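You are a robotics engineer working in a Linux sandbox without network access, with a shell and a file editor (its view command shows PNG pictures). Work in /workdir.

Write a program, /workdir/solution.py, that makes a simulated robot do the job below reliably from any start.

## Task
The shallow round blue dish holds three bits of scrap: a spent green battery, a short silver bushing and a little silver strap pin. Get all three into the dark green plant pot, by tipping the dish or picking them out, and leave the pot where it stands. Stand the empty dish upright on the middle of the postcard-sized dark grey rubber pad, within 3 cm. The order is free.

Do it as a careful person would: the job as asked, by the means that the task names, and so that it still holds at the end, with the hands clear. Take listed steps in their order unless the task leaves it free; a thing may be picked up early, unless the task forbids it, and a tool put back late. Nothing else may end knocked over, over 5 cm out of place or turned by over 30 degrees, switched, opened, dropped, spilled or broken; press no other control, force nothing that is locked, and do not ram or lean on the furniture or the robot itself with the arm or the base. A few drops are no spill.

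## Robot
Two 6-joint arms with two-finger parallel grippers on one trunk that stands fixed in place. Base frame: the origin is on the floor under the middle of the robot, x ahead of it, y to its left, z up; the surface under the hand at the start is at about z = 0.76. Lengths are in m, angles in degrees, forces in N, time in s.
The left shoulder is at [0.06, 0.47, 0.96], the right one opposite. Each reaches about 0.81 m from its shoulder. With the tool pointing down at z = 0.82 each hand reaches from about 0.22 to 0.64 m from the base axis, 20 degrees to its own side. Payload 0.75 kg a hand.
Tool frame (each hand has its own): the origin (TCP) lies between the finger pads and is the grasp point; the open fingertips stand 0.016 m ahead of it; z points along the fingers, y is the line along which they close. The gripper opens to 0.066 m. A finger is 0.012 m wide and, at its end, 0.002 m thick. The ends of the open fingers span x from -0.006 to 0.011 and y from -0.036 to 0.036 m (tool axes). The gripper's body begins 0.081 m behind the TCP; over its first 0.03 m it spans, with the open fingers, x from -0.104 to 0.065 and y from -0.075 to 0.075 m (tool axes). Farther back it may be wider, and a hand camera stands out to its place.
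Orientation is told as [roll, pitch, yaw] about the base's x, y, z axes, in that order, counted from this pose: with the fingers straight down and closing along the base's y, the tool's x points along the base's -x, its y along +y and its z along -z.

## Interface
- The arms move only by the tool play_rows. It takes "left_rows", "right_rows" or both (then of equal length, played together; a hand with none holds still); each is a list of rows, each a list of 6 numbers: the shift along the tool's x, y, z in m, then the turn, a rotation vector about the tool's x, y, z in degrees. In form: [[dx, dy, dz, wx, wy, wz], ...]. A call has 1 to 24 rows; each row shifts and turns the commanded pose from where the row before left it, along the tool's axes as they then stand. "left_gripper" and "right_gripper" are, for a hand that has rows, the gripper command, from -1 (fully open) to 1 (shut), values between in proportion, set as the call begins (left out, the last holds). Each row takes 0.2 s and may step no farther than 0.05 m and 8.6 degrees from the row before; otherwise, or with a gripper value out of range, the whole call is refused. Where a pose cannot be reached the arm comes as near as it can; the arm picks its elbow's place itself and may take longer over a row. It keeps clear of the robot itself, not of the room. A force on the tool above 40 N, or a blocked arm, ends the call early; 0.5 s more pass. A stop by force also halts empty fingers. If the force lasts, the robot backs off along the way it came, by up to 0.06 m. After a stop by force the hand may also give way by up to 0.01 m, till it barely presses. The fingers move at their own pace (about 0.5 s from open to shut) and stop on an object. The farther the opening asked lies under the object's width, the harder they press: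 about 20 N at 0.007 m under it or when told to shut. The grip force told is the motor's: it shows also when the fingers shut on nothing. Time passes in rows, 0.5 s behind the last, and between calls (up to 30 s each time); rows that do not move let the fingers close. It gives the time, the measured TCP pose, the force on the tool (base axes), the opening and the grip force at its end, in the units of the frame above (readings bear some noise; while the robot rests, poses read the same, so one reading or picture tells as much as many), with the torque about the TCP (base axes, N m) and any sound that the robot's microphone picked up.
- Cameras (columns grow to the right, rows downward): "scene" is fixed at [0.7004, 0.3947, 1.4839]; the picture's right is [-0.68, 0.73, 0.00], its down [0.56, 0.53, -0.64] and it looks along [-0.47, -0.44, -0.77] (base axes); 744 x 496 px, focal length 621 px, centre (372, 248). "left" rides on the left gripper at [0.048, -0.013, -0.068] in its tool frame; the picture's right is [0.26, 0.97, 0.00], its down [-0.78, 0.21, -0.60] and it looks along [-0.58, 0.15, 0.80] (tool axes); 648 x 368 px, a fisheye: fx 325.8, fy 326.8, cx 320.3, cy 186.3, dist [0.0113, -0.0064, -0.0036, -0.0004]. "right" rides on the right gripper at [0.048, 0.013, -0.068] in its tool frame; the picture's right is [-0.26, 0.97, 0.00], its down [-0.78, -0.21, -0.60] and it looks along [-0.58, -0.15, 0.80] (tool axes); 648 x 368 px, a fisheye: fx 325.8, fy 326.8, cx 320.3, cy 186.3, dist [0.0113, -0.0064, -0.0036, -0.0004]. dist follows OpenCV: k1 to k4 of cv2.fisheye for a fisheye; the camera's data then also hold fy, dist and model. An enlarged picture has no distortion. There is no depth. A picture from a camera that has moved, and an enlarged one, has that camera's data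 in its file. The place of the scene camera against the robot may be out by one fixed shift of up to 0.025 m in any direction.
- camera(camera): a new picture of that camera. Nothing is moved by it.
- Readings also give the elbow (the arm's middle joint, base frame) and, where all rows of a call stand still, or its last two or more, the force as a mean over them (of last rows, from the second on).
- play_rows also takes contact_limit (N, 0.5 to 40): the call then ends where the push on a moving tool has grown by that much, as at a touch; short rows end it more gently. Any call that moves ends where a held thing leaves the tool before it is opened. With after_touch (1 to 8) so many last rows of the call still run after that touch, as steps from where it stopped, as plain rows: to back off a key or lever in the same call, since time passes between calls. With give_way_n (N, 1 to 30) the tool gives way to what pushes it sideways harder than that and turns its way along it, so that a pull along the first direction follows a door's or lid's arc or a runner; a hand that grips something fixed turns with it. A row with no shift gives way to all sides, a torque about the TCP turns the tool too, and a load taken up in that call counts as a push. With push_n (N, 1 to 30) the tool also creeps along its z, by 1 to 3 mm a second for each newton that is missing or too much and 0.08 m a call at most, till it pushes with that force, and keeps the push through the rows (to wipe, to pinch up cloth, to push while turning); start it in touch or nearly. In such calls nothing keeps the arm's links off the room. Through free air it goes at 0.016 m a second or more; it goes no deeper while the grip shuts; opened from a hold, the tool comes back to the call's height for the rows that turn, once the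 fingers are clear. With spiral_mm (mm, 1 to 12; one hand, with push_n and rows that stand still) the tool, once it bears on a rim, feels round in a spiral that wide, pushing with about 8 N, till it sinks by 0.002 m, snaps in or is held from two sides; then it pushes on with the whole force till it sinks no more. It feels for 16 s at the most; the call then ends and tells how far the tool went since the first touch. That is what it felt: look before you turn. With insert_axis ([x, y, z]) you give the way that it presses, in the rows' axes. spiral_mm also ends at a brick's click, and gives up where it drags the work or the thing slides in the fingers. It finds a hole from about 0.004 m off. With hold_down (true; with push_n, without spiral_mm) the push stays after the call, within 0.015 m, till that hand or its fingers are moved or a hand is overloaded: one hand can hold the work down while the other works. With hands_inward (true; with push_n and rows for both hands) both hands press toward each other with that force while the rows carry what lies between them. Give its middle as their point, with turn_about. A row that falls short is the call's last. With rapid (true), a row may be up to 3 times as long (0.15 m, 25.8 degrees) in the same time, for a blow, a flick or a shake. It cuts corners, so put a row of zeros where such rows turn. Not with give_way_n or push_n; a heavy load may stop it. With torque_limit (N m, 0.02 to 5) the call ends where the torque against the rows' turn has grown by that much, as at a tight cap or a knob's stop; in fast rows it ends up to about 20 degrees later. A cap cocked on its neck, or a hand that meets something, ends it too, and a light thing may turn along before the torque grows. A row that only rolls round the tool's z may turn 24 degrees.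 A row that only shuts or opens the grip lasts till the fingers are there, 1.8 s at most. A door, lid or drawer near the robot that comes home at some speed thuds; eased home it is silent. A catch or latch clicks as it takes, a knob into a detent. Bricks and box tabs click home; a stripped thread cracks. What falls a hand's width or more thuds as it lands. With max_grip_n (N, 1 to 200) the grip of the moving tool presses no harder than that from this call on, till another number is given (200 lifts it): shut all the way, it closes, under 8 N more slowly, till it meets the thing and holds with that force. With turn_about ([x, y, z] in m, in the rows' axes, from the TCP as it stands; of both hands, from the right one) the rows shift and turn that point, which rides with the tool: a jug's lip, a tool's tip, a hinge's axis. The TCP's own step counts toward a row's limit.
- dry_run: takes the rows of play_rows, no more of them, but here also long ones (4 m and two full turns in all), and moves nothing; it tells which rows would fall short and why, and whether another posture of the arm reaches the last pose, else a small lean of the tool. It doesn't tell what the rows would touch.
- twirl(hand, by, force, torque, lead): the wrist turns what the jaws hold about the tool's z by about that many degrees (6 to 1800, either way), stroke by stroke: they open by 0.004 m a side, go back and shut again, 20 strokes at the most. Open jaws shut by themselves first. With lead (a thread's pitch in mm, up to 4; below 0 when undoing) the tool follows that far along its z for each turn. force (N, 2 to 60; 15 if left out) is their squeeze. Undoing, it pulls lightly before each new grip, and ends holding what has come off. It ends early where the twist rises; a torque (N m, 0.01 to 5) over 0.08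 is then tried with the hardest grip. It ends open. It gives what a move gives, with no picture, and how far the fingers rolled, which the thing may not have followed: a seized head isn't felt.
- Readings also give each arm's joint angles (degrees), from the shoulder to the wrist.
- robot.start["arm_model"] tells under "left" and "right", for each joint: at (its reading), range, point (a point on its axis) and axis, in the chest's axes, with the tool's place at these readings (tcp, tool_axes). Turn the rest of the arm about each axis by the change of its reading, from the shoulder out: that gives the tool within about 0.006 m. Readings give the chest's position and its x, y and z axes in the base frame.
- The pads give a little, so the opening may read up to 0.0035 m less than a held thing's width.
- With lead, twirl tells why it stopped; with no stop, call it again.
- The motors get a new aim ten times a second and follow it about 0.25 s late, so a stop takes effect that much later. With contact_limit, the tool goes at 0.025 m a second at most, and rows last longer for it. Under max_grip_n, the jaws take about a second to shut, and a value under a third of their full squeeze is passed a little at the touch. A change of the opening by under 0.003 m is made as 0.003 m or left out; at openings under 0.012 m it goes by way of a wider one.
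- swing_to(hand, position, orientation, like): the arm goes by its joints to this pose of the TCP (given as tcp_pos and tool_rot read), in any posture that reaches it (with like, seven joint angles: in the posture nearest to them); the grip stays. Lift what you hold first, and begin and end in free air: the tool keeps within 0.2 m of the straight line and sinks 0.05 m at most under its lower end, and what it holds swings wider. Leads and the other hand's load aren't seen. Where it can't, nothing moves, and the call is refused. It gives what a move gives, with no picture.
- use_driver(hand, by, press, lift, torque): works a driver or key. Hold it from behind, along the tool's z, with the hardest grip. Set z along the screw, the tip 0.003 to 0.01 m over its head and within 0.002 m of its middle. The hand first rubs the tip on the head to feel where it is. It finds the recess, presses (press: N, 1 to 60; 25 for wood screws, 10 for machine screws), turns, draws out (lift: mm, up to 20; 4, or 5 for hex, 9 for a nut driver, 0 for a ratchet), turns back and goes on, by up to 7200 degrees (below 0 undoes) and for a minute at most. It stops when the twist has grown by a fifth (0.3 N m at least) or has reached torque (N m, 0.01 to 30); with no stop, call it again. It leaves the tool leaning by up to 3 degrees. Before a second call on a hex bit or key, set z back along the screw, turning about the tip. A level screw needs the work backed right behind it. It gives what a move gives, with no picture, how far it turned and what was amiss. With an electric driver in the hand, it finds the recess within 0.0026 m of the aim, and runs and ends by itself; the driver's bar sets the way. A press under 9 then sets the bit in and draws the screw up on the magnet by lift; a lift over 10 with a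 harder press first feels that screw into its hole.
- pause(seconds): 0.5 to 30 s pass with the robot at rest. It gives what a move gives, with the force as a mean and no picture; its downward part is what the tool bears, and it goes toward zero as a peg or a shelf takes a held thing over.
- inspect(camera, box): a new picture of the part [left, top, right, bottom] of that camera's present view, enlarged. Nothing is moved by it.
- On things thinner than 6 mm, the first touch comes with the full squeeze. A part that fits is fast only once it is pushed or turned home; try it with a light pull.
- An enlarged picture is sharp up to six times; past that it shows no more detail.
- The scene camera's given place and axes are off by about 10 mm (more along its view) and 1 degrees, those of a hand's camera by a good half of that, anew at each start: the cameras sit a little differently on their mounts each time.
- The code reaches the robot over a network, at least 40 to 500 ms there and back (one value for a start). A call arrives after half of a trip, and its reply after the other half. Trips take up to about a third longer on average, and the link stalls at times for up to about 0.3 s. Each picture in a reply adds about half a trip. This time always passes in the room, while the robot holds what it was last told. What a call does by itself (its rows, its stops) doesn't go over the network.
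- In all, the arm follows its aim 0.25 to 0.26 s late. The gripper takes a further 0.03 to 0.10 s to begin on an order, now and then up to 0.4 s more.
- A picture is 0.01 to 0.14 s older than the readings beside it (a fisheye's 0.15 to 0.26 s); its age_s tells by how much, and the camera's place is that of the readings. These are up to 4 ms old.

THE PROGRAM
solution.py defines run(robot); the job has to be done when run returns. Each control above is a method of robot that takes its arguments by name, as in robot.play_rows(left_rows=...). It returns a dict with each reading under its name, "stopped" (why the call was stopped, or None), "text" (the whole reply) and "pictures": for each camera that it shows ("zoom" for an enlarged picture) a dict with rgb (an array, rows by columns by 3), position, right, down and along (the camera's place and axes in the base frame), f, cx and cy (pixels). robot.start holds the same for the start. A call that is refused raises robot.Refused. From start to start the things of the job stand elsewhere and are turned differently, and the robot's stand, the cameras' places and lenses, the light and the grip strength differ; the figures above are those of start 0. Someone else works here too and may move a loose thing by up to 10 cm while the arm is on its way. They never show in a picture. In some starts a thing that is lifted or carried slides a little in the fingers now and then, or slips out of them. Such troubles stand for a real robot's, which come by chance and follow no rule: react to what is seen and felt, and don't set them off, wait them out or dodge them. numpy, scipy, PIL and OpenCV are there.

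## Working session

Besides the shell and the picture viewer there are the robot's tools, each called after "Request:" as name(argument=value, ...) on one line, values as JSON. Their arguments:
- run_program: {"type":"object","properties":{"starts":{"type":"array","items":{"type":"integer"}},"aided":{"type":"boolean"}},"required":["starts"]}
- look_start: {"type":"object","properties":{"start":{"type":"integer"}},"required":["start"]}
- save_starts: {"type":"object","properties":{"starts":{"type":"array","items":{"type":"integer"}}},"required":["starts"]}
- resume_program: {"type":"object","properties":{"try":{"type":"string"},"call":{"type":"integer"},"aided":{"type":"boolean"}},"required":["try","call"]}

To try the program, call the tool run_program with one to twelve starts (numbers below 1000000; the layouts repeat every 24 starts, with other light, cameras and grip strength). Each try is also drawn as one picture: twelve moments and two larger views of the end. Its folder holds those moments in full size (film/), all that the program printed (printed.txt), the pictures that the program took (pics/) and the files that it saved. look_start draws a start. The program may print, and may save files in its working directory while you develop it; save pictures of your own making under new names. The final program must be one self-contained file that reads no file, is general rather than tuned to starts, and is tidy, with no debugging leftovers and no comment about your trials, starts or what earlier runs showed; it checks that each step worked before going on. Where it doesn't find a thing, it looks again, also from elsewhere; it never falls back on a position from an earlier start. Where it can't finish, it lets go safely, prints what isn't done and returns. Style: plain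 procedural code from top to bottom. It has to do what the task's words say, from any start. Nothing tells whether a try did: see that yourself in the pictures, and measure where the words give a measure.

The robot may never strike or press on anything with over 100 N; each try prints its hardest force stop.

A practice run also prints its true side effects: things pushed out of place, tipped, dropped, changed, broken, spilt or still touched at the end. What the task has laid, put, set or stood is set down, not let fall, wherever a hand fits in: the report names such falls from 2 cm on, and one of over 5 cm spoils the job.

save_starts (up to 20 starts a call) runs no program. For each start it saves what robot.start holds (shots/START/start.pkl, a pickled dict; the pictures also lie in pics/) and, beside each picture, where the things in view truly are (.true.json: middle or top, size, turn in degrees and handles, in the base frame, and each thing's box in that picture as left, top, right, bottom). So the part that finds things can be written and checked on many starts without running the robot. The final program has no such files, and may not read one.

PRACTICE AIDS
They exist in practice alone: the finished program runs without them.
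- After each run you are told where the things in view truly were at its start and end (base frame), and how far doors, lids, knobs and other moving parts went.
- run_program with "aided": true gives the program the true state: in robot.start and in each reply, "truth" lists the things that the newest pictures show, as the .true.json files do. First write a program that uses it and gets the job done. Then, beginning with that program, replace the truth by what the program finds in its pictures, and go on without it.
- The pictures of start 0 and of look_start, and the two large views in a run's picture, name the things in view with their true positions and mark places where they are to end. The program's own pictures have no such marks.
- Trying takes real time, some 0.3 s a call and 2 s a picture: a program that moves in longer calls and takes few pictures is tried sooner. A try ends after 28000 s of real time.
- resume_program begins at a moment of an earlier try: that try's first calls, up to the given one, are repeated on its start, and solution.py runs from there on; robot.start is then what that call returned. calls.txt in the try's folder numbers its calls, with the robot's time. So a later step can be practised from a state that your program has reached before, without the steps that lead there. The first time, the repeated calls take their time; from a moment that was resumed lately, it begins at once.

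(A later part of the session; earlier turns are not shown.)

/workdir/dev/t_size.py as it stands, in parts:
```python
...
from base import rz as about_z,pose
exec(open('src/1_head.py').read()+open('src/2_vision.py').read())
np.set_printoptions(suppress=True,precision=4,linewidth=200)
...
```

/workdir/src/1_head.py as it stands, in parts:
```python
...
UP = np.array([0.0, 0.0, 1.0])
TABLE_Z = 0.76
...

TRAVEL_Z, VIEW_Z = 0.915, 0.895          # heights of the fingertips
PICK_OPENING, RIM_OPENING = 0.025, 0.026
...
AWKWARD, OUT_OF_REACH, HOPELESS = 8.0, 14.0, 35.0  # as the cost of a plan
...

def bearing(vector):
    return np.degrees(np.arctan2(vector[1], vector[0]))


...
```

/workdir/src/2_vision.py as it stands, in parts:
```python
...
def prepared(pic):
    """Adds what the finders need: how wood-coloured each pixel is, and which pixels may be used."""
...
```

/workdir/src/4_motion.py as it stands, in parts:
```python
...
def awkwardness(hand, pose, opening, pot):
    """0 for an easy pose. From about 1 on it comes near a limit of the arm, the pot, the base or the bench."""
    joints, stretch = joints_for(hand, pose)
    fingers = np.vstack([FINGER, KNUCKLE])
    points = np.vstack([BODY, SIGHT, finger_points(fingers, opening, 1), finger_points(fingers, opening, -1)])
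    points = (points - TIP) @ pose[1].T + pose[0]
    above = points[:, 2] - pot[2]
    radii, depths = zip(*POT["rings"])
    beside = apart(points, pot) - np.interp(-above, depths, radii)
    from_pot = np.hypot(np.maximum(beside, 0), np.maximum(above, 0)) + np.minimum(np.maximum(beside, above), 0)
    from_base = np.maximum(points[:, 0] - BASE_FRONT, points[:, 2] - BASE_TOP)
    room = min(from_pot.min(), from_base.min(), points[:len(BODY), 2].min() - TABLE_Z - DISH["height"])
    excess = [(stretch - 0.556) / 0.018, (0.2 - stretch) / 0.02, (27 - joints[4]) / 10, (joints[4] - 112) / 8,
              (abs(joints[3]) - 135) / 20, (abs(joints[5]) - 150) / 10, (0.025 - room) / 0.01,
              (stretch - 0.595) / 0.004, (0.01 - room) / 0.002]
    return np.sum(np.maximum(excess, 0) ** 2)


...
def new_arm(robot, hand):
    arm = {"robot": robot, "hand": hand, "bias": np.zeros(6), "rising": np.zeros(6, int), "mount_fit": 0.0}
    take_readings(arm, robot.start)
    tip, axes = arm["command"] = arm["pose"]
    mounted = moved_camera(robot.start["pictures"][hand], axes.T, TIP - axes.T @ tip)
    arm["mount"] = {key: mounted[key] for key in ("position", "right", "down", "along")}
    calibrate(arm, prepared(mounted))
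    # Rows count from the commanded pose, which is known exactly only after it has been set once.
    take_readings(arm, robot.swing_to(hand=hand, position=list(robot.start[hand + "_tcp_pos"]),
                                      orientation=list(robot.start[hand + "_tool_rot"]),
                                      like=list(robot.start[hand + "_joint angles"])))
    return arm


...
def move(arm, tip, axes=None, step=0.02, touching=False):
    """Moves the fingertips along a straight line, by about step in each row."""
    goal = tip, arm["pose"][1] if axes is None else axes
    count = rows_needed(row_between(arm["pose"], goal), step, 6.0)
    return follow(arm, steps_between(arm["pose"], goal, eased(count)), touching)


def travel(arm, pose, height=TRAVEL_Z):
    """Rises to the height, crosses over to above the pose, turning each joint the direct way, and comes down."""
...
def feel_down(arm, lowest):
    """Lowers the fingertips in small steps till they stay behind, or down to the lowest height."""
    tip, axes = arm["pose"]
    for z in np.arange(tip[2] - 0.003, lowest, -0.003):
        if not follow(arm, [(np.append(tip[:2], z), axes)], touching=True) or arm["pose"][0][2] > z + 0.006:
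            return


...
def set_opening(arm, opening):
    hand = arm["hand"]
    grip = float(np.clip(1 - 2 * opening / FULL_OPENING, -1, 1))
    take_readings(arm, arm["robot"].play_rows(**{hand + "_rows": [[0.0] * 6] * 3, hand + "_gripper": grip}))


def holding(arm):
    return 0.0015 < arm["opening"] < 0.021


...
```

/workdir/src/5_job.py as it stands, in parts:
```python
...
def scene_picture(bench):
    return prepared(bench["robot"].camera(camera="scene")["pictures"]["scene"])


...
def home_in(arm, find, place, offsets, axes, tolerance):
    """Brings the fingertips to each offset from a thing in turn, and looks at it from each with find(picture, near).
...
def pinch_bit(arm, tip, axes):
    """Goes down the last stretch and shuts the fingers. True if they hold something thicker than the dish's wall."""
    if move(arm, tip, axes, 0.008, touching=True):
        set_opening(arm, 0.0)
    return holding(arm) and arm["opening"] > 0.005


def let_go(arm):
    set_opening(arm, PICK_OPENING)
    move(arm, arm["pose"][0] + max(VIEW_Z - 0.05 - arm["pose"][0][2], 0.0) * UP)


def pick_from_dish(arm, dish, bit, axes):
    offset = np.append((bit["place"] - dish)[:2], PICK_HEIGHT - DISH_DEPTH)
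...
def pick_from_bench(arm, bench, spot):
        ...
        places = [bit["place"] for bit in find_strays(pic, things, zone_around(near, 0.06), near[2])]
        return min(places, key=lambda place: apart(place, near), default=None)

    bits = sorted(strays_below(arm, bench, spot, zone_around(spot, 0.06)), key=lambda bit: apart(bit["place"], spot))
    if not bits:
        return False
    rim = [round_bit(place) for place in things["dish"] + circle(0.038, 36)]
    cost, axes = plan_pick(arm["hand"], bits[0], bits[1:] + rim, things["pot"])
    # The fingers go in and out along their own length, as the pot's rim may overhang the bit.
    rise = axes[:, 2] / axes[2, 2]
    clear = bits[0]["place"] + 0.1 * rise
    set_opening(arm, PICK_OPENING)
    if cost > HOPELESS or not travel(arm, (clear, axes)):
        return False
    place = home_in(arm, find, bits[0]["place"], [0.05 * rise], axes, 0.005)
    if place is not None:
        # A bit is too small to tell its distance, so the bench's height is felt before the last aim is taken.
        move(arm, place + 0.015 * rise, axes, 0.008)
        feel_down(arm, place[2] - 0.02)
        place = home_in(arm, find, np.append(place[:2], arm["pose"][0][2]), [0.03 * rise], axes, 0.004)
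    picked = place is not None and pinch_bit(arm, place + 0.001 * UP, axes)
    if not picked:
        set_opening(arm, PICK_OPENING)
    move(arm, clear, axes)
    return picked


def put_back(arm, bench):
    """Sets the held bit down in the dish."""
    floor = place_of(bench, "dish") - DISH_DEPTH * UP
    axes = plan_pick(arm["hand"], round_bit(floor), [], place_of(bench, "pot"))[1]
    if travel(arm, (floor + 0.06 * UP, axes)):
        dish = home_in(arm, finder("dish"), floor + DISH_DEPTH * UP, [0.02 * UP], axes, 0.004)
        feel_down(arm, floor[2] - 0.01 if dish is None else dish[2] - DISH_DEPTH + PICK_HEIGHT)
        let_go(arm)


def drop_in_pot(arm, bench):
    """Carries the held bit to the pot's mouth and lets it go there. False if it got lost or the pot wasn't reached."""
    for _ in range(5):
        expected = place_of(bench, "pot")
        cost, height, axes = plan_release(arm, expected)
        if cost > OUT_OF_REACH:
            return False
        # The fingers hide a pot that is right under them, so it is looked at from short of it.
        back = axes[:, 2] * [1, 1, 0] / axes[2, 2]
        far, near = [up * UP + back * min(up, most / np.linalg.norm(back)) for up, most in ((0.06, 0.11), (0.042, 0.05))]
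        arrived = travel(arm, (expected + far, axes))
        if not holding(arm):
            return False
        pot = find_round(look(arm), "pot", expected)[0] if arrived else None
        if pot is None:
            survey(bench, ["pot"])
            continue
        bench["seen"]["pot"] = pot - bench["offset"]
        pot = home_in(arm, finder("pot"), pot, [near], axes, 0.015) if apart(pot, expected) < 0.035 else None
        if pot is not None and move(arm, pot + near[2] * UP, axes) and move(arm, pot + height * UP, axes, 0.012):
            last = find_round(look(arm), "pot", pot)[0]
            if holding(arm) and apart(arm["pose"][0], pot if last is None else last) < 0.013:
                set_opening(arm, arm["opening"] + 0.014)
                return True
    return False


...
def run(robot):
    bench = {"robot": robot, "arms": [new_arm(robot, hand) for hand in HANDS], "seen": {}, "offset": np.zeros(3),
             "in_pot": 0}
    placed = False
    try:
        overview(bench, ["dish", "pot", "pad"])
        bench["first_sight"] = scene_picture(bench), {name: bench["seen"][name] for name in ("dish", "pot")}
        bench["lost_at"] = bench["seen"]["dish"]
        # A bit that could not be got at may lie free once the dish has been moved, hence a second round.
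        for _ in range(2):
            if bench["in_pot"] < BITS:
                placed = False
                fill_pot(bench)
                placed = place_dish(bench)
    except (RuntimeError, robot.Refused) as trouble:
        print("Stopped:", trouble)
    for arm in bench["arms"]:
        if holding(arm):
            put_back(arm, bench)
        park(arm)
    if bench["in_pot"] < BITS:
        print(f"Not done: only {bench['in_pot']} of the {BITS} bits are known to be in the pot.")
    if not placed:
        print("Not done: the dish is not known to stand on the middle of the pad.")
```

Request:
run_program(starts=[26,28,32,25,27,29], aided=true)

```text
start 26: the program ran to its end; ended at 296 s after 146 calls; force stops 0; side effects: none; picture: runs/015_start26/film.png
truly, at the start (base frame, m): aa battery middle [0.462, 0.08, 0.774], turned -90.0 degrees; plant pot middle [0.446, -0.064, 0.803], turned -106.0 degrees; tuner bushing middle [0.434, 0.064, 0.775], turned -90.0 degrees; strap pin middle [0.434, 0.096, 0.772], turned -90.0 degrees; pick dish middle [0.45, 0.08, 0.772], turned -90.0 degrees; parts pad middle [0.29, 0.067, 0.761], turned -138.0 degrees; sanding block middle [0.57, -0.13, 0.773], turned -20.0 degrees; cross screwdriver middle [0.55, -0.36, 0.775], turned -82.0 degrees; flat screwdriver middle [0.605, -0.36, 0.775], turned -86.0 degrees
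truly, at the end (base frame, m): aa battery middle [0.452, -0.081, 0.789], turned -66.0 degrees; plant pot middle [0.446, -0.064, 0.803], turned -106.0 degrees; pick dish middle [0.293, 0.069, 0.774], turned -133.0 degrees; parts pad middle [0.29, 0.067, 0.761], turned -138.0 degrees; cross screwdriver middle [0.55, -0.36, 0.775], turned -82.0 degrees; flat screwdriver middle [0.605, -0.36, 0.775], turned -86.0 degrees; buffing cloth middle [0.603, 0.278, 0.763], its own corners [[0.496, 0.375, 0.763], [0.504, 0.178, 0.763], [0.703, 0.185, 0.763], [0.695, 0.382, 0.763]], 100% lying open

start 28: the program ran to its end; ended at 349 s after 184 calls; force stops 0; side effects: none; picture: runs/015_start28/film.png
truly, at the start (base frame, m): aa battery middle [0.462, 0.03, 0.774], turned -90.0 degrees; plant pot middle [0.365, -0.119, 0.803], turned -134.0 degrees; tuner bushing middle [0.434, 0.014, 0.775], turned -90.0 degrees; strap pin middle [0.434, 0.046, 0.772], turned -90.0 degrees; pick dish middle [0.45, 0.03, 0.772], turned -90.0 degrees; parts pad middle [0.304, 0.033, 0.761], turned 176.0 degrees; sanding block middle [0.57, -0.18, 0.773], turned -20.0 degrees; buffing cloth middle [0.603, 0.228, 0.763], its own corners [[0.496, 0.325, 0.763], [0.504, 0.128, 0.763], [0.703, 0.135, 0.763], [0.695, 0.332, 0.763]], 100% lying open; rosewood blank middle [0.67, -0.05, 0.763], turned -87.0 degrees; cross screwdriver middle [0.55, -0.41, 0.775], turned -82.0 degrees
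truly, at the end (base frame, m): plant pot middle [0.366, -0.12, 0.803], turned -134.0 degrees; pick dish middle [0.304, 0.038, 0.774], turned -133.0 degrees; parts pad middle [0.304, 0.033, 0.761], turned 176.0 degrees; cross screwdriver middle [0.55, -0.41, 0.775], turned -82.0 degrees; flat screwdriver middle [0.605, -0.41, 0.775], turned -86.0 degrees

start 32: the program ran to its end; ended at 308 s after 149 calls; force stops 0; side effects: none; picture: runs/015_start32/film.png
truly, at the start (base frame, m): aa battery middle [0.462, 0.03, 0.774], turned -90.0 degrees; plant pot middle [0.44, -0.135, 0.803], turned -1.0 degrees; tuner bushing middle [0.434, 0.014, 0.775], turned -90.0 degrees; strap pin middle [0.434, 0.046, 0.772], turned -90.0 degrees; pick dish middle [0.45, 0.03, 0.772], turned -90.0 degrees; parts pad middle [0.305, -0.11, 0.761], turned 32.0 degrees; sanding block middle [0.57, -0.18, 0.773], turned -20.0 degrees; cross screwdriver middle [0.55, -0.41, 0.775], turned -82.0 degrees; buffing cloth middle [0.603, 0.228, 0.763], its own corners [[0.496, 0.325, 0.763], [0.504, 0.128, 0.763], [0.703, 0.135, 0.763], [0.695, 0.332, 0.763]], 100% lying open; flat screwdriver middle [0.605, -0.41, 0.775], turned -86.0 degrees; rosewood blank middle [0.67, -0.05, 0.763], turned -87.0 degrees; brass control plate middle [0.71, -0.25, 0.761], turned -70.0 degrees
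truly, at the end (base frame, m): aa battery middle [0.442, -0.147, 0.771], turned -35.0 degrees; plant pot middle [0.445, -0.141, 0.803], turned -4.0 degrees; tuner bushing middle [0.452, -0.129, 0.772], turned -46.0 degrees; pick dish middle [0.305, -0.104, 0.774], turned -111.0 degrees; parts pad middle [0.305, -0.11, 0.761], turned 32.0 degrees; cross screwdriver middle [0.55, -0.41, 0.775], turned -82.0 degrees; flat screwdriver middle [0.605, -0.41, 0.775], turned -86.0 degrees

start 25: the program ran to its end; ended at 771 s after 320 calls; force stops 0; side effects: none; picture: runs/015_start25/film.png
truly, at the start (base frame, m): aa battery middle [0.512, 0.18, 0.774], turned -90.0 degrees; plant pot middle [0.498, -0.026, 0.803], turned -157.0 degrees; tuner bushing middle [0.484, 0.164, 0.775], turned -90.0 degrees; strap pin middle [0.484, 0.196, 0.772], turned -90.0 degrees; pick dish middle [0.5, 0.18, 0.772], turned -90.0 degrees; parts pad middle [0.299, 0.034, 0.761], turned 120.0 degrees; sanding block middle [0.62, -0.03, 0.773], turned -20.0 degrees; cross screwdriver middle [0.6, -0.26, 0.775], turned -82.0 degrees
truly, at the end (base frame, m): plant pot middle [0.499, -0.029, 0.803], turned -156.0 degrees; pick dish middle [0.298, 0.035, 0.774], turned -148.0 degrees; parts pad middle [0.299, 0.034, 0.761], turned 120.0 degrees; guitar pick middle [0.581, 0.608, 0.761], turned 60.0 degrees
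truly, parts that move: polisher switch turns from -24 (shut) to 24 (open) degrees: -24 at the start, -24 to -24 on the way, -24 at the end; polishing wheel turns from 0 (shut) to 360 (open) degrees: 0 at the start, 0 to 0 on the way, 0 at the end
Not done: only 2 of the 3 bits are known to be in the pot.

start 27: the program ran to its end; ended at 398 s after 170 calls; force stops 5, the hardest at 40 N; side effects: none; picture: runs/015_start27/film.png
truly, at the start (base frame, m): aa battery middle [0.512, 0.18, 0.774], turned -90.0 degrees; plant pot middle [0.405, -0.093, 0.803], turned 51.0 degrees; tuner bushing middle [0.484, 0.164, 0.775], turned -90.0 degrees; strap pin middle [0.484, 0.196, 0.772], turned -90.0 degrees; pick dish middle [0.5, 0.18, 0.772], turned -90.0 degrees; parts pad middle [0.316, 0.192, 0.761], turned 178.0 degrees; sanding block middle [0.62, -0.03, 0.773], turned -20.0 degrees
truly, at the end (base frame, m): aa battery middle [0.41, -0.11, 0.789], turned -84.0 degrees; plant pot middle [0.405, -0.094, 0.803], turned 51.0 degrees; tuner bushing middle [0.393, -0.079, 0.769], turned 147.0 degrees; pick dish middle [0.314, 0.197, 0.774], turned -129.0 degrees; parts pad middle [0.316, 0.192, 0.761], turned 178.0 degrees; sanding block middle [0.62, -0.03, 0.773], turned -20.0 degrees; buffing cloth middle [0.653, 0.378, 0.763], its own corners [[0.546, 0.475, 0.763], [0.554, 0.278, 0.763], [0.753, 0.285, 0.763], [0.745, 0.482, 0.763]], 100% lying open; rosewood blank middle [0.72, 0.1, 0.763], turned -87.0 degrees
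truly, parts that move: polishing wheel turns from 0 (shut) to 360 (open) degrees: 0 at the start, 0 to 0 on the way, 0 at the end

start 29: the program ran to its end; ended at 330 s after 152 calls; force stops 0; side effects: none; picture: runs/015_start29/film.png
truly, at the start (base frame, m): aa battery middle [0.462, 0.13, 0.774], turned -90.0 degrees; plant pot middle [0.42, -0.138, 0.803], turned 167.0 degrees; tuner bushing middle [0.434, 0.114, 0.775], turned -90.0 degrees; strap pin middle [0.434, 0.146, 0.772], turned -90.0 degrees; pick dish middle [0.45, 0.13, 0.772], turned -90.0 degrees; parts pad middle [0.281, 0.002, 0.761], turned 22.0 degrees; sanding block middle [0.57, -0.08, 0.773], turned -20.0 degrees; cross screwdriver middle [0.55, -0.31, 0.775], turned -82.0 degrees; flat screwdriver middle [0.605, -0.31, 0.775], turned -86.0 degrees; buffing cloth middle [0.603, 0.328, 0.763], its own corners [[0.496, 0.425, 0.763], [0.504, 0.228, 0.763], [0.703, 0.235, 0.763], [0.695, 0.432, 0.763]], 100% lying open
truly, at the end (base frame, m): aa battery middle [0.424, -0.146, 0.771], turned 52.0 degrees; plant pot middle [0.423, -0.15, 0.803], turned 165.0 degrees; tuner bushing middle [0.408, -0.132, 0.769], turned 96.0 degrees; pick dish middle [0.279, 0.004, 0.774], turned -112.0 degrees; parts pad middle [0.281, 0.002, 0.761], turned 22.0 degrees; cross screwdriver middle [0.55, -0.31, 0.775], turned -82.0 degrees; buffing cloth middle [0.603, 0.328, 0.763], its own corners [[0.496, 0.425, 0.763], [0.504, 0.228, 0.763], [0.703, 0.235, 0.763], [0.695, 0.432, 0.763]], 100% lying open; flat screwdriver middle [0.605, -0.31, 0.775], turned -86.0 degrees
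```

```bash
cd /workdir && cat > dev/a.sh <<'E'
#!/bin/bash
# a.sh run pattern n : trace after the pattern
awk "/$2/{p=1} p" $1/trace.txt | grep -vE "plan_release|park ->|mount|scene|grip 0.066|see#" | sed -E 's/ deg \[[^]]*\] q \[[^]]*\] st [0-9.]+//; s/ +/ /g; s/drift.*//; s/array//g' | cut -c1-170 | head -${3:-100}
E
chmod +x dev/a.sh; dev/a.sh runs/015_start27 DROP 90; echo; dev/a.sh runs/015_start25 DROP 400 | grep -E "strays|pick_|plan_pick|DROP|home_in|fetch" | head -60
```

```text
 111.0 DROP 0.0086 [0.4193 0.0268 0.9172]
 112.7 grip 0.03 -> 0.0299 
 114.4 grip 0.0 -> 0.0 
 114.4 drop_in_pot -> False
 116.1 grip 0.025 -> 0.0248 
 117.7 go l [0.419 0.027 0.918] err [-0.1 -0.1 0.4] F [8.9, -12.7, -4.0] w 0.0248 
 117.7 handiest -> (0.64, 'left')
 124.9 go l [0.499 0.177 0.895] err [ 1.6 -0.4 2.8] F [2.2, -3.2, 5.8] w 0.0659 
 124.9 bits#18 [0.4978 0.1684 0.7664] 0.039 [0.48, 0.03] [(([-16.9, 15.1]), ([-0., 0.]))] true [([-16., 16.])]
 124.9 plan_pick 1.26 [0.64 0.77 0. ] [-0.08 0.07 -0.99]
 128.7 grip 0.025 -> 0.0252 
 137.8 go l [0.481 0.184 0.81 ] err [ 0.5 -0.9 0.3] F [3.2, -3.3, 5.1] w 0.0252 
 139.3 go l [0.481 0.184 0.81 ] err [-0.2 -0.4 -0.9] F [-1.9, 1.6, 3.4] w 0.0252 
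 141.9 go l [0.482 0.191 0.794] err [ 0.3 -1.3 1.4] F [1.0, -2.2, 5.0] w 0.0252 
 141.9 home_in -> [0.5 0.1752 0.7831]
 145.1 go l [0.483 0.19 0.77 ] err [ 0.4 0.6 -0. ] F [3.6, -2.9, 5.8] w 0.0248 
 146.8 grip 0.0 -> 0.0104 
 146.8 pick_from_dish -> True
 150.8 go l [0.483 0.191 0.915] err [ 0.5 1.4 -3.4] F [-1.9, 1.2, -7.7] w 0.0104 
 161.4 go l [ 0.37 -0.077 0.905] err [-0.3 -1. 3.6] F [1.6, -1.9, 6.8] w 0.0104 
 164.0 go l [ 0.378 -0.076 0.892] err [ 0.3 -0.8 1.7] F [0.5, -2.4, 5.7] w 0.0104 
 164.0 home_in -> [ 0.4008 -0.095 0.8502]
 166.6 go l [ 0.401 -0.095 0.892] err [-1.5 0.5 -1.6] F [-12.0, 23.1, -0.9] w 0.0104 
 168.8 go l [ 0.401 -0.095 0.86 ] err [0.7 0.2 0.5] F [1.2, -2.7, 5.4] w 0.0104 
 171.2 grip 0.0244 -> 0.0245 
 171.2 drop_in_pot -> True
 171.2 handiest -> (0.61, 'left')
 176.8 go l [ 0.402 -0.093 0.915] err [ 0. 1.4 -0.1] F [0.3, 0.3, -9.1] w 0.0659 
 181.9 go l [0.498 0.168 0.895] err [ 0.7 -0.5 0.2] F [1.1, -2.5, 6.3] w 0.0659 
 181.9 bits#26 [0.4969 0.1683 0.7663] 0.039 [0.03] [] true []
 184.8 go l [0.499 0.168 0.915] err [-1.7 2.7 -1.6] F [-0.1, 0.0, -8.4] w 0.0659 
 194.6 go l [0.31 0.47 1.03] err [-0.3 -1.1 0.2] F [12.3, -1.9, 2.1] w 0.0659 
 194.6 strays#29 [(([0.526, 0.003, 0.76 ]), ([-6., 1.]))] true [[0.41, -0.11, 0.789], [0.53, 0.003, 0.765]]
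 194.6 strays#31 [] true [[0.41, -0.11, 0.789], [0.53, 0.003, 0.765]]
 194.6 handiest -> (6.28, 'right')
 208.6 go r [ 0.548 -0.012 0.895] err [-1.2 -2.3 -5.6] F [4.3, 2.7, 6.2] w 0.0659 
 208.6 strays#34 [(([0.533, 0.006, 0.76 ]), ([-6., 1.]))] true [[0.53, 0.003, 0.765]]
 208.6 plan_pick 7.96 [-0.36 0.93 0.08] [ 0.35 0.22 -0.91]
 211.8 grip 0.025 -> 0.0252 
 220.9 go r [ 0.494 -0.018 0.86 ] err [ 0. -0.3 -4.3] F [3.7, 3.9, 5.8] w 0.0252 
 223.6 go r [ 0.514 -0.006 0.81 ] err [-1.1 -1.6 -3.5] F [-13.0, -14.1, 2.6] w 0.0252 
 223.6 strays#37 [(([0.534, 0.001, 0.76 ]), ([-1., -0.]))] true [[0.53, 0.003, 0.765]]
 223.6 home_in -> [0.5343 0.0012 0.7596]
 227.1 go r [ 0.528 -0.002 0.775] err [ 0.4 -0.1 -3.6] F [-23.6, -23.7, 3.0] w 0.0252 
 228.4 go r [ 0.529 -0.003 0.768] err [-0.1 -0.2 -1.9] F [-14.4, -14.6, 4.4] w 0.0252 
 229.7 go r [ 0.529 -0.003 0.765] err [0.8 0.7 0. ] F [-4.9, -3.7, 6.8] w 0.0248 
 231.0 go r [ 0.529 -0.003 0.762] err [0.9 0.7 2.9] F [-6.9, -6.8, 8.6] w 0.0248 
 232.3 go r [ 0.529 -0.003 0.759] err [1.1 1. 5.7] F [13.0, 15.8, 12.1] w 0.0256 
 233.6 go r [ 0.529 -0.003 0.756] err [1.1 1. 8.7] F [3.6, 5.8, 15.3] w 0.0256 
 233.6 feel_down -> None
 235.9 go r [ 0.523 -0.006 0.795] err [-0.2 0.3 0.4] F [20.9, 22.0, -6.6] w 0.0252 
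 235.9 strays#40 [(([0.53 , 0. , 0.765]), ([-2., -0.]))] true [[0.531, 0.004, 0.765]]
 235.9 home_in -> [0.5304 0.0005 0.7648]
 239.2 go r [0.53 0. 0.766] err [-1.1 -0.2 -0.6] F [-21.7, -23.2, 5.5] w 0.0252 
 241.0 grip 0.0 -> 0.0065 
 244.1 go r [ 0.494 -0.018 0.86 ] err [-0.4 -0.6 0.4] F [18.7, 20.9, -4.8] w 0.0065 
 244.1 pick_from_bench -> True
 246.3 go r [ 0.494 -0.018 0.915] err [-1. -0.3 -4.4] F [-2.1, -1.9, -10.1] w 0.0065 
 253.1 go r [ 0.41 -0.131 0.905] err [ 0.3 -0.9 1. ] F [2.6, 1.7, 5.7] w 0.0065 
 255.9 go r [ 0.414 -0.109 0.896] err [-2.2 -0.2 -0.8] F [-14.3, -11.8, -0.4] w 0.0065 
 255.9 home_in -> [ 0.4074 -0.0896 0.8532]
 258.4 go r [ 0.407 -0.09 0.895] err [-0.8 -0.5 -0.9] F [-14.9, -11.7, -1.8] w 0.0065 
 260.6 go r [ 0.407 -0.09 0.863] err [0.1 1.4 1.4] F [3.4, 3.3, 6.2] w 0.0065 
 263.0 grip 0.0205 -> 0.0205 
 263.0 drop_in_pot -> True
 263.0 fetch_stray -> True
 266.4 go r [ 0.407 -0.088 0.915] err [ 0. 0.2 -3. ] F [-1.3, -2.2, -8.9] w 0.0205 
 272.1 go r [ 0.31 -0.47 1.03] err [-2.4 0.8 1. ] F [0.1, 1.3, -9.3] w 0.0205 
 272.1 handiest -> (0.85, 'left')
 283.3 go l [0.497 0.168 0.895] err [ 0.8 -1. 1. ] F [2.3, -0.6, 6.3] w 0.0659 
 283.3 bits#46 [0.4975 0.1682 0.7653] 0.039 [0.02] [] true []
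 286.4 go l [0.498 0.167 0.915] err [-1.5 1.3 -3.5] F [1.1, 0.8, -9.5] w 0.0659 
 295.4 go l [0.31 0.47 1.03] err [ 0.3 -0.5 0.6] F [12.9, -1.2, 4.3] w 0.0659 
 295.4 find_pad -> [0.2894 0.1977 0.762 ]
 295.4 dish_on_pad -> False
 295.4 plan_carry -> 0.13
 295.4 plan_carry -> 86.08
 295.4 handiest -> (0.13, 'left')
 309.3 go l [0.497 0.168 0.895] err [ 0.9 -1.4 2.8] F [2.8, -1.8, 5.7] w 0.0659 
 309.3 plan_carry -> 0.13
 312.9 grip 0.026 -> 0.0259 
 325.7 go l [0.47 0.224 0.815] err [3.2 0.1 1.6] F [2.5, -0.5, 7.1] w 0.0259 
 327.4 go l [0.47 0.224 0.815] err [ 1.2 -0.4 -0. ] F [2.5, 0.3, 4.6] w 0.0259 
 330.0 go l [0.484 0.229 0.796] err [-1.7 -0.7 0.6] F [-12.4, 3.5, 6.0] w 0.0259 
 332.2 go l [0.485 0.228 0.796] err [-0.5 -0. 0.9] F [-14.2, 3.5, 2.8] w 0.0259 
 332.2 home_in -> [0.506 0.1827 0.7849]
 335.5 go l [0.49 0.217 0.774] err [0.9 0.5 0.3] F [-12.2, 5.6, 6.1] w 0.0259 
 337.1 grip 0.0 -> 0.0036 
 339.7 go l [0.492 0.215 0.806] err [-2.1 0.7 -3.1] F [0.1, -0.7, -11.1] w 0.0032 
 346.8 go l [0.332 0.233 0.804] err [-1.3 -0.4 -1.7] F [10.8, -4.5, -10.6] w 0.0032 

 165.9 DROP 0.0089 [0.4639 0.0427 0.916 ]
 191.2 strays#33 [] true []
 201.5 strays#36 [] true [[0.524, 0.02, 0.765]]
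 205.4 strays#39 [] true [[0.524, 0.02, 0.765]]
 212.3 strays#42 [(([0.522, 0.024, 0.757]), ([-4., 1.]))] true [[0.524, 0.02, 0.765]]
 212.3 strays#44 [] true [[0.489, -0.032, 0.771]]
 217.7 strays#47 [(([0.521, 0.023, 0.757]), ([-4., 1.])), (([ 0.582, -0.028, 0.757]), ([0., 3.]))] true [[0.524, 0.02, 0.765]]
 217.7 plan_pick 10.17 [ 0.94 -0.31 0.16] [ 0.01 -0.44 -0.9 ]
 236.5 strays#50 [(([0.526, 0.02 , 0.757]), ([-0., 0.]))] true [[0.524, 0.02, 0.765]]
 238.6 strays#53 [(([0.526, 0.021, 0.757]), ([-0., 0.]))] true [[0.524, 0.02, 0.765]]
 238.6 home_in -> [0.5259 0.0207 0.7566]
 248.3 strays#56 [(([0.525, 0.031, 0.766]), ([-0., 0.]))] true [[0.524, 0.02, 0.765]]
 250.3 strays#59 [(([0.525, 0.032, 0.766]), ([-0., 0.]))] true [[0.524, 0.02, 0.765]]
 250.3 home_in -> [0.5254 0.0315 0.7658]
 260.1 pick_from_bench -> False
 271.9 strays#62 [(([0.515, 0.028, 0.757]), ([-2., 1.]))] true [[0.514, 0.02, 0.765]]
 271.9 strays#64 [] true []
 278.1 strays#67 [(([0.513, 0.028, 0.757]), ([-3., 1.]))] true [[0.514, 0.02, 0.765]]
 278.1 plan_pick 7.65 [ 0.98 -0.15 0.16] [ 0.08 -0.43 -0.9 ]
 290.8 strays#70 [] true [[0.623, 0.004, 0.765]]
 290.8 home_in -> None
 294.6 pick_from_bench -> False
 307.6 strays#73 [] true [[0.623, 0.004, 0.765]]
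 330.6 strays#76 [] true [[0.623, 0.004, 0.765]]
 338.1 strays#79 [(([0.628, 0.003, 0.757]), ([-0., 0.]))] true [[0.623, 0.004, 0.765]]
 338.1 strays#81 [] true [[0.489, -0.032, 0.771], [0.623, 0.004, 0.765]]
 367.6 strays#84 [] true [[0.623, 0.004, 0.765]]
 389.7 strays#87 [] true [[0.623, 0.004, 0.765]]
 397.9 strays#90 [] true [[0.623, 0.004, 0.765]]
 404.5 strays#93 [] true [[0.623, 0.004, 0.765]]
 404.5 fetch_stray -> False
 445.5 home_in -> [0.5001 0.1772 0.7822]
 503.1 strays#109 [] true [[0.623, 0.004, 0.765]]
 515.8 strays#112 [(([ 0.65 , -0.131, 0.768]), ([0., 0.]))] true [[0.623, 0.004, 0.765]]
 515.8 strays#114 [] true [[0.489, -0.032, 0.771], [0.623, 0.004, 0.765]]
 544.6 strays#117 [(([ 0.592, -0.179, 0.768]), ([0., 0.]))] true [[0.623, 0.004, 0.765]]
 544.6 plan_pick 0.5 [ 0. -1. 0.] [ 0.21 -0. -0.98]
 553.6 strays#120 [] true [[0.623, 0.004, 0.765]]
 553.6 home_in -> None
 557.4 pick_from_bench -> False
 568.3 strays#123 [] true [[0.623, 0.004, 0.765]]
 571.8 strays#126 [] true [[0.623, 0.004, 0.765]]
 601.0 strays#129 [] true [[0.623, 0.004, 0.765]]
 608.9 strays#132 [] true [[0.623, 0.004, 0.765]]
 639.3 strays#135 [(([0.619, 0.003, 0.768]), ([-0., 0.]))] true [[0.623, 0.004, 0.765]]
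 639.3 strays#137 [] true [[0.489, -0.032, 0.771], [0.623, 0.004, 0.765]]
 671.9 strays#140 [] true [[0.623, 0.004, 0.765]]
 679.7 strays#143 [] true [[0.623, 0.004, 0.765]]
 698.6 strays#146 [] true [[0.623, 0.004, 0.765]]
 707.7 strays#149 [(([0.294, 0.113, 0.768]), ([0., 0.]))] true [[0.623, 0.004, 0.765]]
 707.7 strays#151 [] true [[0.623, 0.004, 0.765]]
 729.4 strays#154 [] true [[0.623, 0.004, 0.765]]
 729.4 pick_from_bench -> False
 736.9 strays#157 [] true []
 736.9 fetch_stray -> False
```

```bash
cd /workdir && awk '$1>300' runs/015_start27/trace.txt | cut -c1-330 | sed -E 's/ +/ /g'; tail -32 runs/015_start27/calls.txt | cut -c1-200
```

```text
 309.3 go l [0.497 0.168 0.895] err [ 0.9 -1.4 2.8] deg [-0.1 -0.3 -0.3] q [-44. 43. 66. 26. 65. 101.] st 0.509 F [2.8, -1.8, 5.7] w 0.0659 
 309.3 see#48 hand dish [0.4972 0.168 0.7819] lean [-0.1 -0. ] (1.0, 1.0) vs true [ -3. -10. -2.]
 309.3 see#49 scene dish [0.4754 0.1831 0.7835] lean [0. 0.] (1.0, 1.0) vs true [-25. 5. -1.]
 309.3 see#49 scene pot [ 0.3804 -0.0894 0.845 ] lean [0. 0.] (1.0, 1.0) vs true [-25. 5. 0.]
 309.3 plan_carry -> 0.13
 312.9 grip 0.026 -> 0.0259 drift [-0.4 0.4 -2.1]
 325.7 go l [0.47 0.224 0.815] err [3.2 0.1 1.6] deg [-0.1 -0.4 0. ] q [-22. 36. 98. -42. 30. -13.] st 0.399 F [2.5, -0.5, 7.1] w 0.0259 
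 327.4 go l [0.47 0.224 0.815] err [ 1.2 -0.4 -0. ] deg [-0.1 -0.3 0. ] q [-22. 36. 98. -43. 30. -13.] st 0.398 F [2.5, 0.3, 4.6] w 0.0259 
 327.4 see#50 hand dish [0.5054 0.1835 0.7847] lean [-1.5 0.5] (0.72, 1.0) vs true [5. 6. 1.]
 330.0 go l [0.484 0.229 0.796] err [-1.7 -0.7 0.6] deg [-0. -0. 0.1] q [-21. 39. 96. -45. 30. -10.] st 0.405 F [-12.4, 3.5, 6.0] w 0.0259 
 330.0 see#51 hand dish [0.506 0.183 0.7846] lean [-1.5 0.5] (0.57, 1.0) vs true [6. 5. 1.]
 332.2 go l [0.485 0.228 0.796] err [-0.5 -0. 0.9] deg [ 0.4 0.2 -0.5] q [-21. 40. 95. -43. 30. -11.] st 0.409 F [-14.2, 3.5, 2.8] w 0.0259 
 332.2 see#52 hand dish [0.506 0.1827 0.7849] lean [-1.4 0.5] (0.57, 1.0) vs true [6. 5. 1.]
 332.2 home_in -> [0.506 0.1827 0.7849]
 335.5 go l [0.49 0.217 0.774] err [0.9 0.5 0.3] deg [-0.1 0.3 0.1] q [-22. 44. 93. -46. 28. -9.] st 0.417 F [-12.2, 5.6, 6.1] w 0.0259 
 337.1 grip 0.0 -> 0.0036 drift [ 1.7 -2.3 0.8]
 339.7 go l [0.492 0.215 0.806] err [-2.1 0.7 -3.1] deg [ 0.3 0.3 -0.4] q [-22. 40. 93. -41. 31. -14.] st 0.418 F [0.1, -0.7, -11.1] w 0.0032 
 346.8 go l [0.332 0.233 0.804] err [-1.3 -0.4 -1.7] deg [ 0.2 0.2 -0.2] q [-24. 30. 112. -45. 45. 29.] st 0.339 F [10.8, -4.5, -10.6] w 0.0032 
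 349.5 go l [0.331 0.232 0.775] err [ 0.3 -1.7 2.4] deg [-0.2 -0.3 0. ] q [-24. 34. 112. -48. 42. 34.] st 0.338 F [-3.2, 3.5, 7.0] w 0.0032 
 351.2 grip 0.023 -> 0.0234 drift [ 0.5 0.4 -1.2]
 354.3 go l [0.341 0.259 0.828] err [-0.5 -1.7 0. ] deg [ 0.2 -0.1 -0.3] q [-20. 26. 111. -40. 50. 28.] st 0.341 F [-2.3, -1.4, -10.0] w 0.0234 
 354.3 carry_dish -> None
 357.1 go l [0.341 0.258 0.915] err [-0.4 2.4 -0.1] deg [-0. 0. 0.2] q [-19. 15. 106. -34. 63. 16.] st 0.364 F [-0.8, 0.1, -10.8] w 0.0234 
 360.9 go l [0.31 0.47 1.03] err [-1.5 -3.2 -1.3] deg [-0.3 0.4 -0.3] q [ -0. -9. 102. -0. 87. -0.] st 0.380 F [2.4, -1.4, -8.6] w 0.0234 
 360.9 park -> None
 360.9 park -> None
 360.9 see#53 scene dish [0.2873 0.2031 0.7835] lean [0. 0.] (1.0, 0.98) vs true [-27. 6. -4.]
 360.9 see#53 scene pot [ 0.3804 -0.0894 0.845 ] lean [0. 0.] (1.0, 1.0) vs true [-25. 5. 0.]
 360.9 find_pad -> [0.289 0.1975 0.762 ]
 360.9 dish_on_pad -> True
 360.9 park -> None
 375.4 go r [0.309 0.188 0.825] err [ 0.1 -1.5 -10.9] deg [-0.9 0.3 -0.1] q [ 67. 77. 18. 7. 57. 165.] st 0.599 F [1.2, 0.6, 2.6] w 0.0205 
 377.3 go r [0.309 0.188 0.802] err [ 0.1 -0.9 -8.6] deg [-0.5 -0. 0.3] q [ 67. 78. 20. 8. 53. 164.] st 0.597 F [6.5, 16.7, 2.3] w 0.0205 
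 377.3 see#54 hand dish [0.3142 0.1971 0.7911] lean [0.8 0.8] (0.45, 0.93) vs true [0. 0. 4.]
 379.8 STOP stopped in row 5 (right hand): the force on the tool passed its limit at 40 N (the readings are from after the stop); the commanded pose is now the measured one
 379.8 go r [0.314 0.197 0.811] err [-2.3 -2.5 7.9] deg [ 0.5 -0.4 0.5] q [ 67. 80. 12. 8. 58. 164.] st 0.603 F [-10.7, -24.8, 0.2] w 0.0205 STOPPED
 379.8 home_in -> None
 381.1 go r [0.312 0.195 0.816] err [ 0.2 -0.7 -2.7] deg [-0.1 -0.1 -0.2] q [ 67. 80. 13. 8. 57. 164.] st 0.602 F [-5.9, -14.3, -4.8] w 0.0205 
 382.5 go r [0.312 0.195 0.813] err [-1.1 0.9 1.3] deg [0.3 0.2 0.4] q [ 67. 80. 13. 8. 57. 164.] st 0.602 F [10.2, 25.7, -2.0] w 0.0205 
 383.8 go r [0.312 0.195 0.81 ] err [1.8 2. 4. ] deg [ 0.6 -0.5 -0. ] q [ 67. 80. 12. 8. 57. 164.] st 0.602 F [6.9, 15.7, -1.2] w 0.0205 
 385.1 go r [0.312 0.195 0.807] err [1.3 1. 2.4] deg [ 0.5 -0.3 -0.1] q [ 67. 80. 14. 8. 56. 164.] st 0.602 F [0.1, 1.8, -2.2] w 0.0205 
 386.5 go r [0.312 0.195 0.804] err [ 0.1 -0.1 -0.7] deg [ 0.2 0.1 -0.1] q [ 67. 80. 15. 8. 55. 164.] st 0.601 F [12.8, 27.8, -3.7] w 0.0205 
 387.8 go r [0.312 0.195 0.801] err [0.8 0.9 5.6] deg [ 0.5 -0.1 -0.1] q [ 67. 80. 14. 8. 56. 164.] st 0.601 F [2.7, 7.9, -1.1] w 0.0205 
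 389.2 go r [0.312 0.195 0.798] err [1.6 2.2 4. ] deg [ 1.1 -0.3 -0.3] q [ 67. 80. 15. 8. 54. 164.] st 0.601 F [10.9, 27.0, -1.9] w 0.0205 
 390.4 go r [0.312 0.195 0.795] err [ 0.8 3.6 14.7] deg [ 1.4 -0.3 0.1] q [ 67. 80. 14. 8. 55. 163.] st 0.601 F [-13.6, -26.6, -0.4] w 0.0205 
 390.4 feel_down -> None
 392.1 grip 0.025 -> 0.0245 drift [0.2 0.1 0.1]
 393.6 STOP stopped in row 3 (right hand): the force on the tool passed its limit at 40 N (the readings are from after the stop); the commanded pose is now the measured one
 393.6 go r [0.313 0.198 0.845] err [ 0.1 1.4 -20.6] deg [ 1.1 -0.3 -0. ] q [ 67. 78. 16. 9. 54. 163.] st 0.600 F [-7.6, -18.8, 2.3] w 0.0245 STOPPED
 393.6 put_back -> None
 395.1 STOP stopped in row 3 (right hand): the force on the tool passed its limit at 40 N (the readings are from after the stop); the commanded pose is now the measured one
 395.1 go r [0.298 0.164 0.915] err [ 15.9 35.5 -82.2] deg [ 0.4 -0.2 0.1] q [ 67. 76. 18. 9. 53. 163.] st 0.599 F [-13.6, -34.1, 0.0] w 0.0245 STOPPED
 396.6 STOP stopped in row 3 (right hand): the force on the tool passed its limit at 40 N (the readings are from after the stop); the commanded pose is now the measured one
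 396.6 go r [0.299 0.165 0.915] err [ 13.2 33.9 -77.1] deg [0.6 0.1 0. ] q [ 67. 75. 20. 9. 52. 163.] st 0.597 F [-9.0, -21.6, 1.6] w 0.0245 STOPPED
 398.1 STOP stopped in row 3 (right hand): the force on the tool passed its limit at 40 N (the readings are from after the stop); the commanded pose is now the measured one
 398.1 go r [0.299 0.167 0.915] err [ 13.3 31.8 -66.2] deg [ 0.7 -0.4 0.1] q [ 67. 73. 21. 9. 52. 162.] st 0.595 F [-15.1, -34.5, -1.1] w 0.0245 STOPPED
 398.1 park -> None
 398.1 end
139 330.5 s camera
140 332.2 s play_rows
141 332.6 s camera
142 335.5 s play_rows
143 337.1 s play_rows
144 339.7 s play_rows
145 345.5 s play_rows
146 346.8 s play_rows
147 349.5 s play_rows
148 351.2 s play_rows
149 354.3 s play_rows
150 357.1 s play_rows
151 360.9 s play_rows
152 361.4 s camera
153 369.7 s play_rows
154 375.4 s play_rows
155 377.3 s play_rows
156 377.8 s camera
157 379.8 s play_rows
158 381.1 s play_rows
159 382.5 s play_rows
160 383.8 s play_rows
161 385.1 s play_rows
162 386.5 s play_rows
163 387.8 s play_rows
164 389.2 s play_rows
165 390.4 s play_rows
166 392.1 s play_rows
167 393.6 s play_rows
168 395.1 s play_rows
169 396.6 s play_rows
170 398.1 s play_rows
```

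View /workdir/runs/015_start27/film.png

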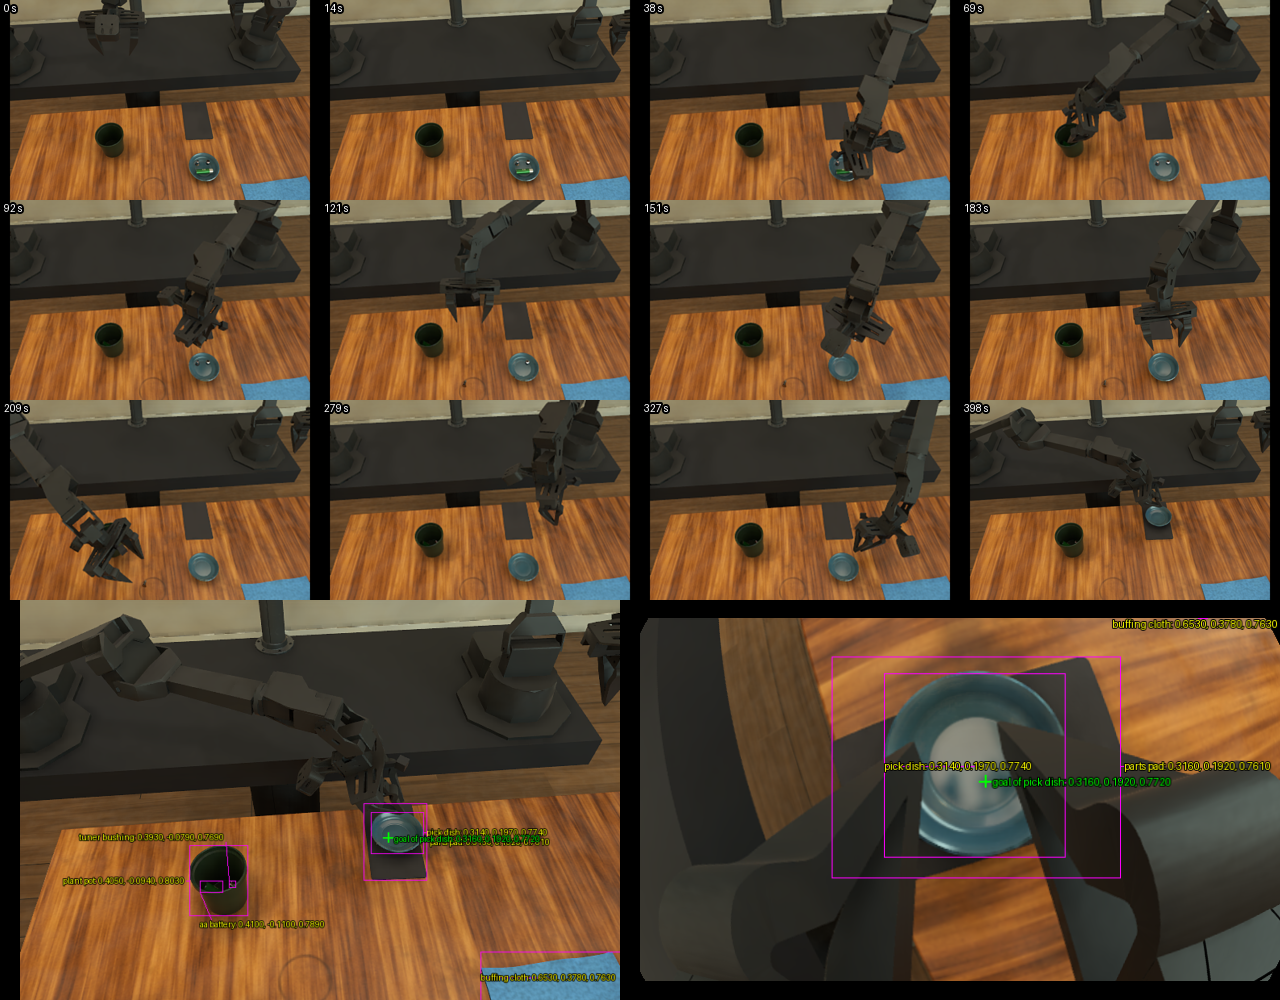

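```bash
cd /workdir && python - <<'E'
p='src/4_motion.py'; s=open(p).read()
s=s.replace('''(stretch - 0.595) / 0.004''','''(stretch - 0.592) / 0.0015''')
s=s.replace('''    arm = {"robot": robot, "hand": hand, "bias": np.zeros(6), "rising": np.zeros(6, int), "mount_fit": 0.0}
''','''    arm = {"robot": robot, "hand": hand, "bias": np.zeros(6), "rising": np.zeros(6, int), "mount_fit": 0.0,
           "shut_at": None}
''')
s=s.replace('''hand + "_gripper": grip}))
''','''hand + "_gripper": grip}))
    arm["shut_at"] = arm["pose"] if opening == 0.0 else None
''')
s=s.replace('''    return 0.0015 < arm["opening"] < 0.021''','''    return arm["shut_at"] is not None and 0.0015 < arm["opening"] < 0.021''')
open(p,'w').write(s)

p='src/5_job.py'; s=open(p).read()
old=s[s.index('def put_back'):s.index('def drop_in_pot')]
new='''def put_back(arm):
    """Sets what the hand holds down where it was picked up."""
    tip, axes = arm["shut_at"]
    if travel(arm, (tip + 0.1 * rise_of(axes), axes)) and move(arm, tip + 0.025 * rise_of(axes), axes):
        move(arm, tip + 0.015 * UP, axes, 0.008)
        feel_down(arm, tip[2] - 0.002)
    let_go(arm)


'''
s=s.replace(old,new)
s=s.replace('put_back(arm, bench)','put_back(arm)')
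s=s.replace('''def let_go(arm):
    set_opening(arm, PICK_OPENING)
    move(arm, arm["pose"][0] + max(VIEW_Z - 0.05 - arm["pose"][0][2], 0.0) * UP)
''','''def let_go(arm):
    set_opening(arm, PICK_OPENING)
    tip, axes = arm["pose"]
    if tip[2] < CLEAR_Z - 0.01:
        move(arm, tip + (CLEAR_Z - tip[2]) * rise_of(axes))
''')
old=s[s.index('    # The fingers go in and out'):s.index('def put_back')]
new='''    # The fingers go in and out along their own length, as the pot's rim may overhang the bit.
    rise = rise_of(axes)
    clear = bits[0]["place"] + (CLEAR_Z - TABLE_Z) * rise
    set_opening(arm, PICK_OPENING)
    if cost > HOPELESS or not travel(arm, (clear, axes)):
        return False
    place = home_in(arm, find, bits[0]["place"], [0.05 * rise], axes, 0.005)
    if place is None:
        return False
    # A bit is too small to tell its distance, so the bench's height is felt before the last aim is taken.
    move(arm, place + 0.015 * rise, axes, 0.008)
    feel_down(arm, place[2] - 0.02)
    corner = np.abs(axes[2, :2]) @ [0.005, PICK_OPENING / 2]
    place = home_in(arm, find, np.append(place[:2], arm["pose"][0][2] - corner), [0.03 * rise], axes, 0.004)
    return place is not None and pinch_bit(arm, place + (corner + 0.001) * UP, axes) and move(arm, clear, axes)


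'''
s=s.replace(old,new)
s=s.replace('''tip + 0.1 * rise_of(axes)''','''tip + (CLEAR_Z - tip[2]) * rise_of(axes)''')
s=s.replace('''        back = axes[:, 2] * [1, 1, 0] / axes[2, 2]
''','''        back = rise_of(axes) - UP
''')
s=s.replace('''        bench["first_sight"] = scene_picture(bench), {name: bench["seen"][name] for name in ("dish", "pot")}
''','''        bench["first_sight"] = prepared(robot.start["pictures"]["scene"]), round_things(bench)
''')
open(p,'w').write(s)
p='src/1_head.py'; s=open(p).read()
s=s.replace('''TRAVEL_Z, VIEW_Z = 0.915, 0.895          # heights of the fingertips''','''TRAVEL_Z, VIEW_Z, CLEAR_Z = 0.915, 0.895, 0.86  # heights of the fingertips''')
s=s.replace('''def bearing(vector):''','''def rise_of(axes):
    """The way back along the fingers that gains one unit of height."""
    return axes[:, 2] / axes[2, 2]


def bearing(vector):''')
open(p,'w').write(s)
E
grep -n 'for name in ("dish", "pot")' src/5_job.py
```

```text
38:    seen = {name: find_round(pic, name)[0] for name in ("dish", "pot")}
191:    things = {name: place_of(bench, name) for name in ("dish", "pot")}
202:    things = {name: place_of(bench, name) for name in ("dish", "pot")}
282:    things, zone = {name: bench["seen"][name] for name in ("dish", "pot")}, zone_around(lost_at, ROLL_REACH)
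```

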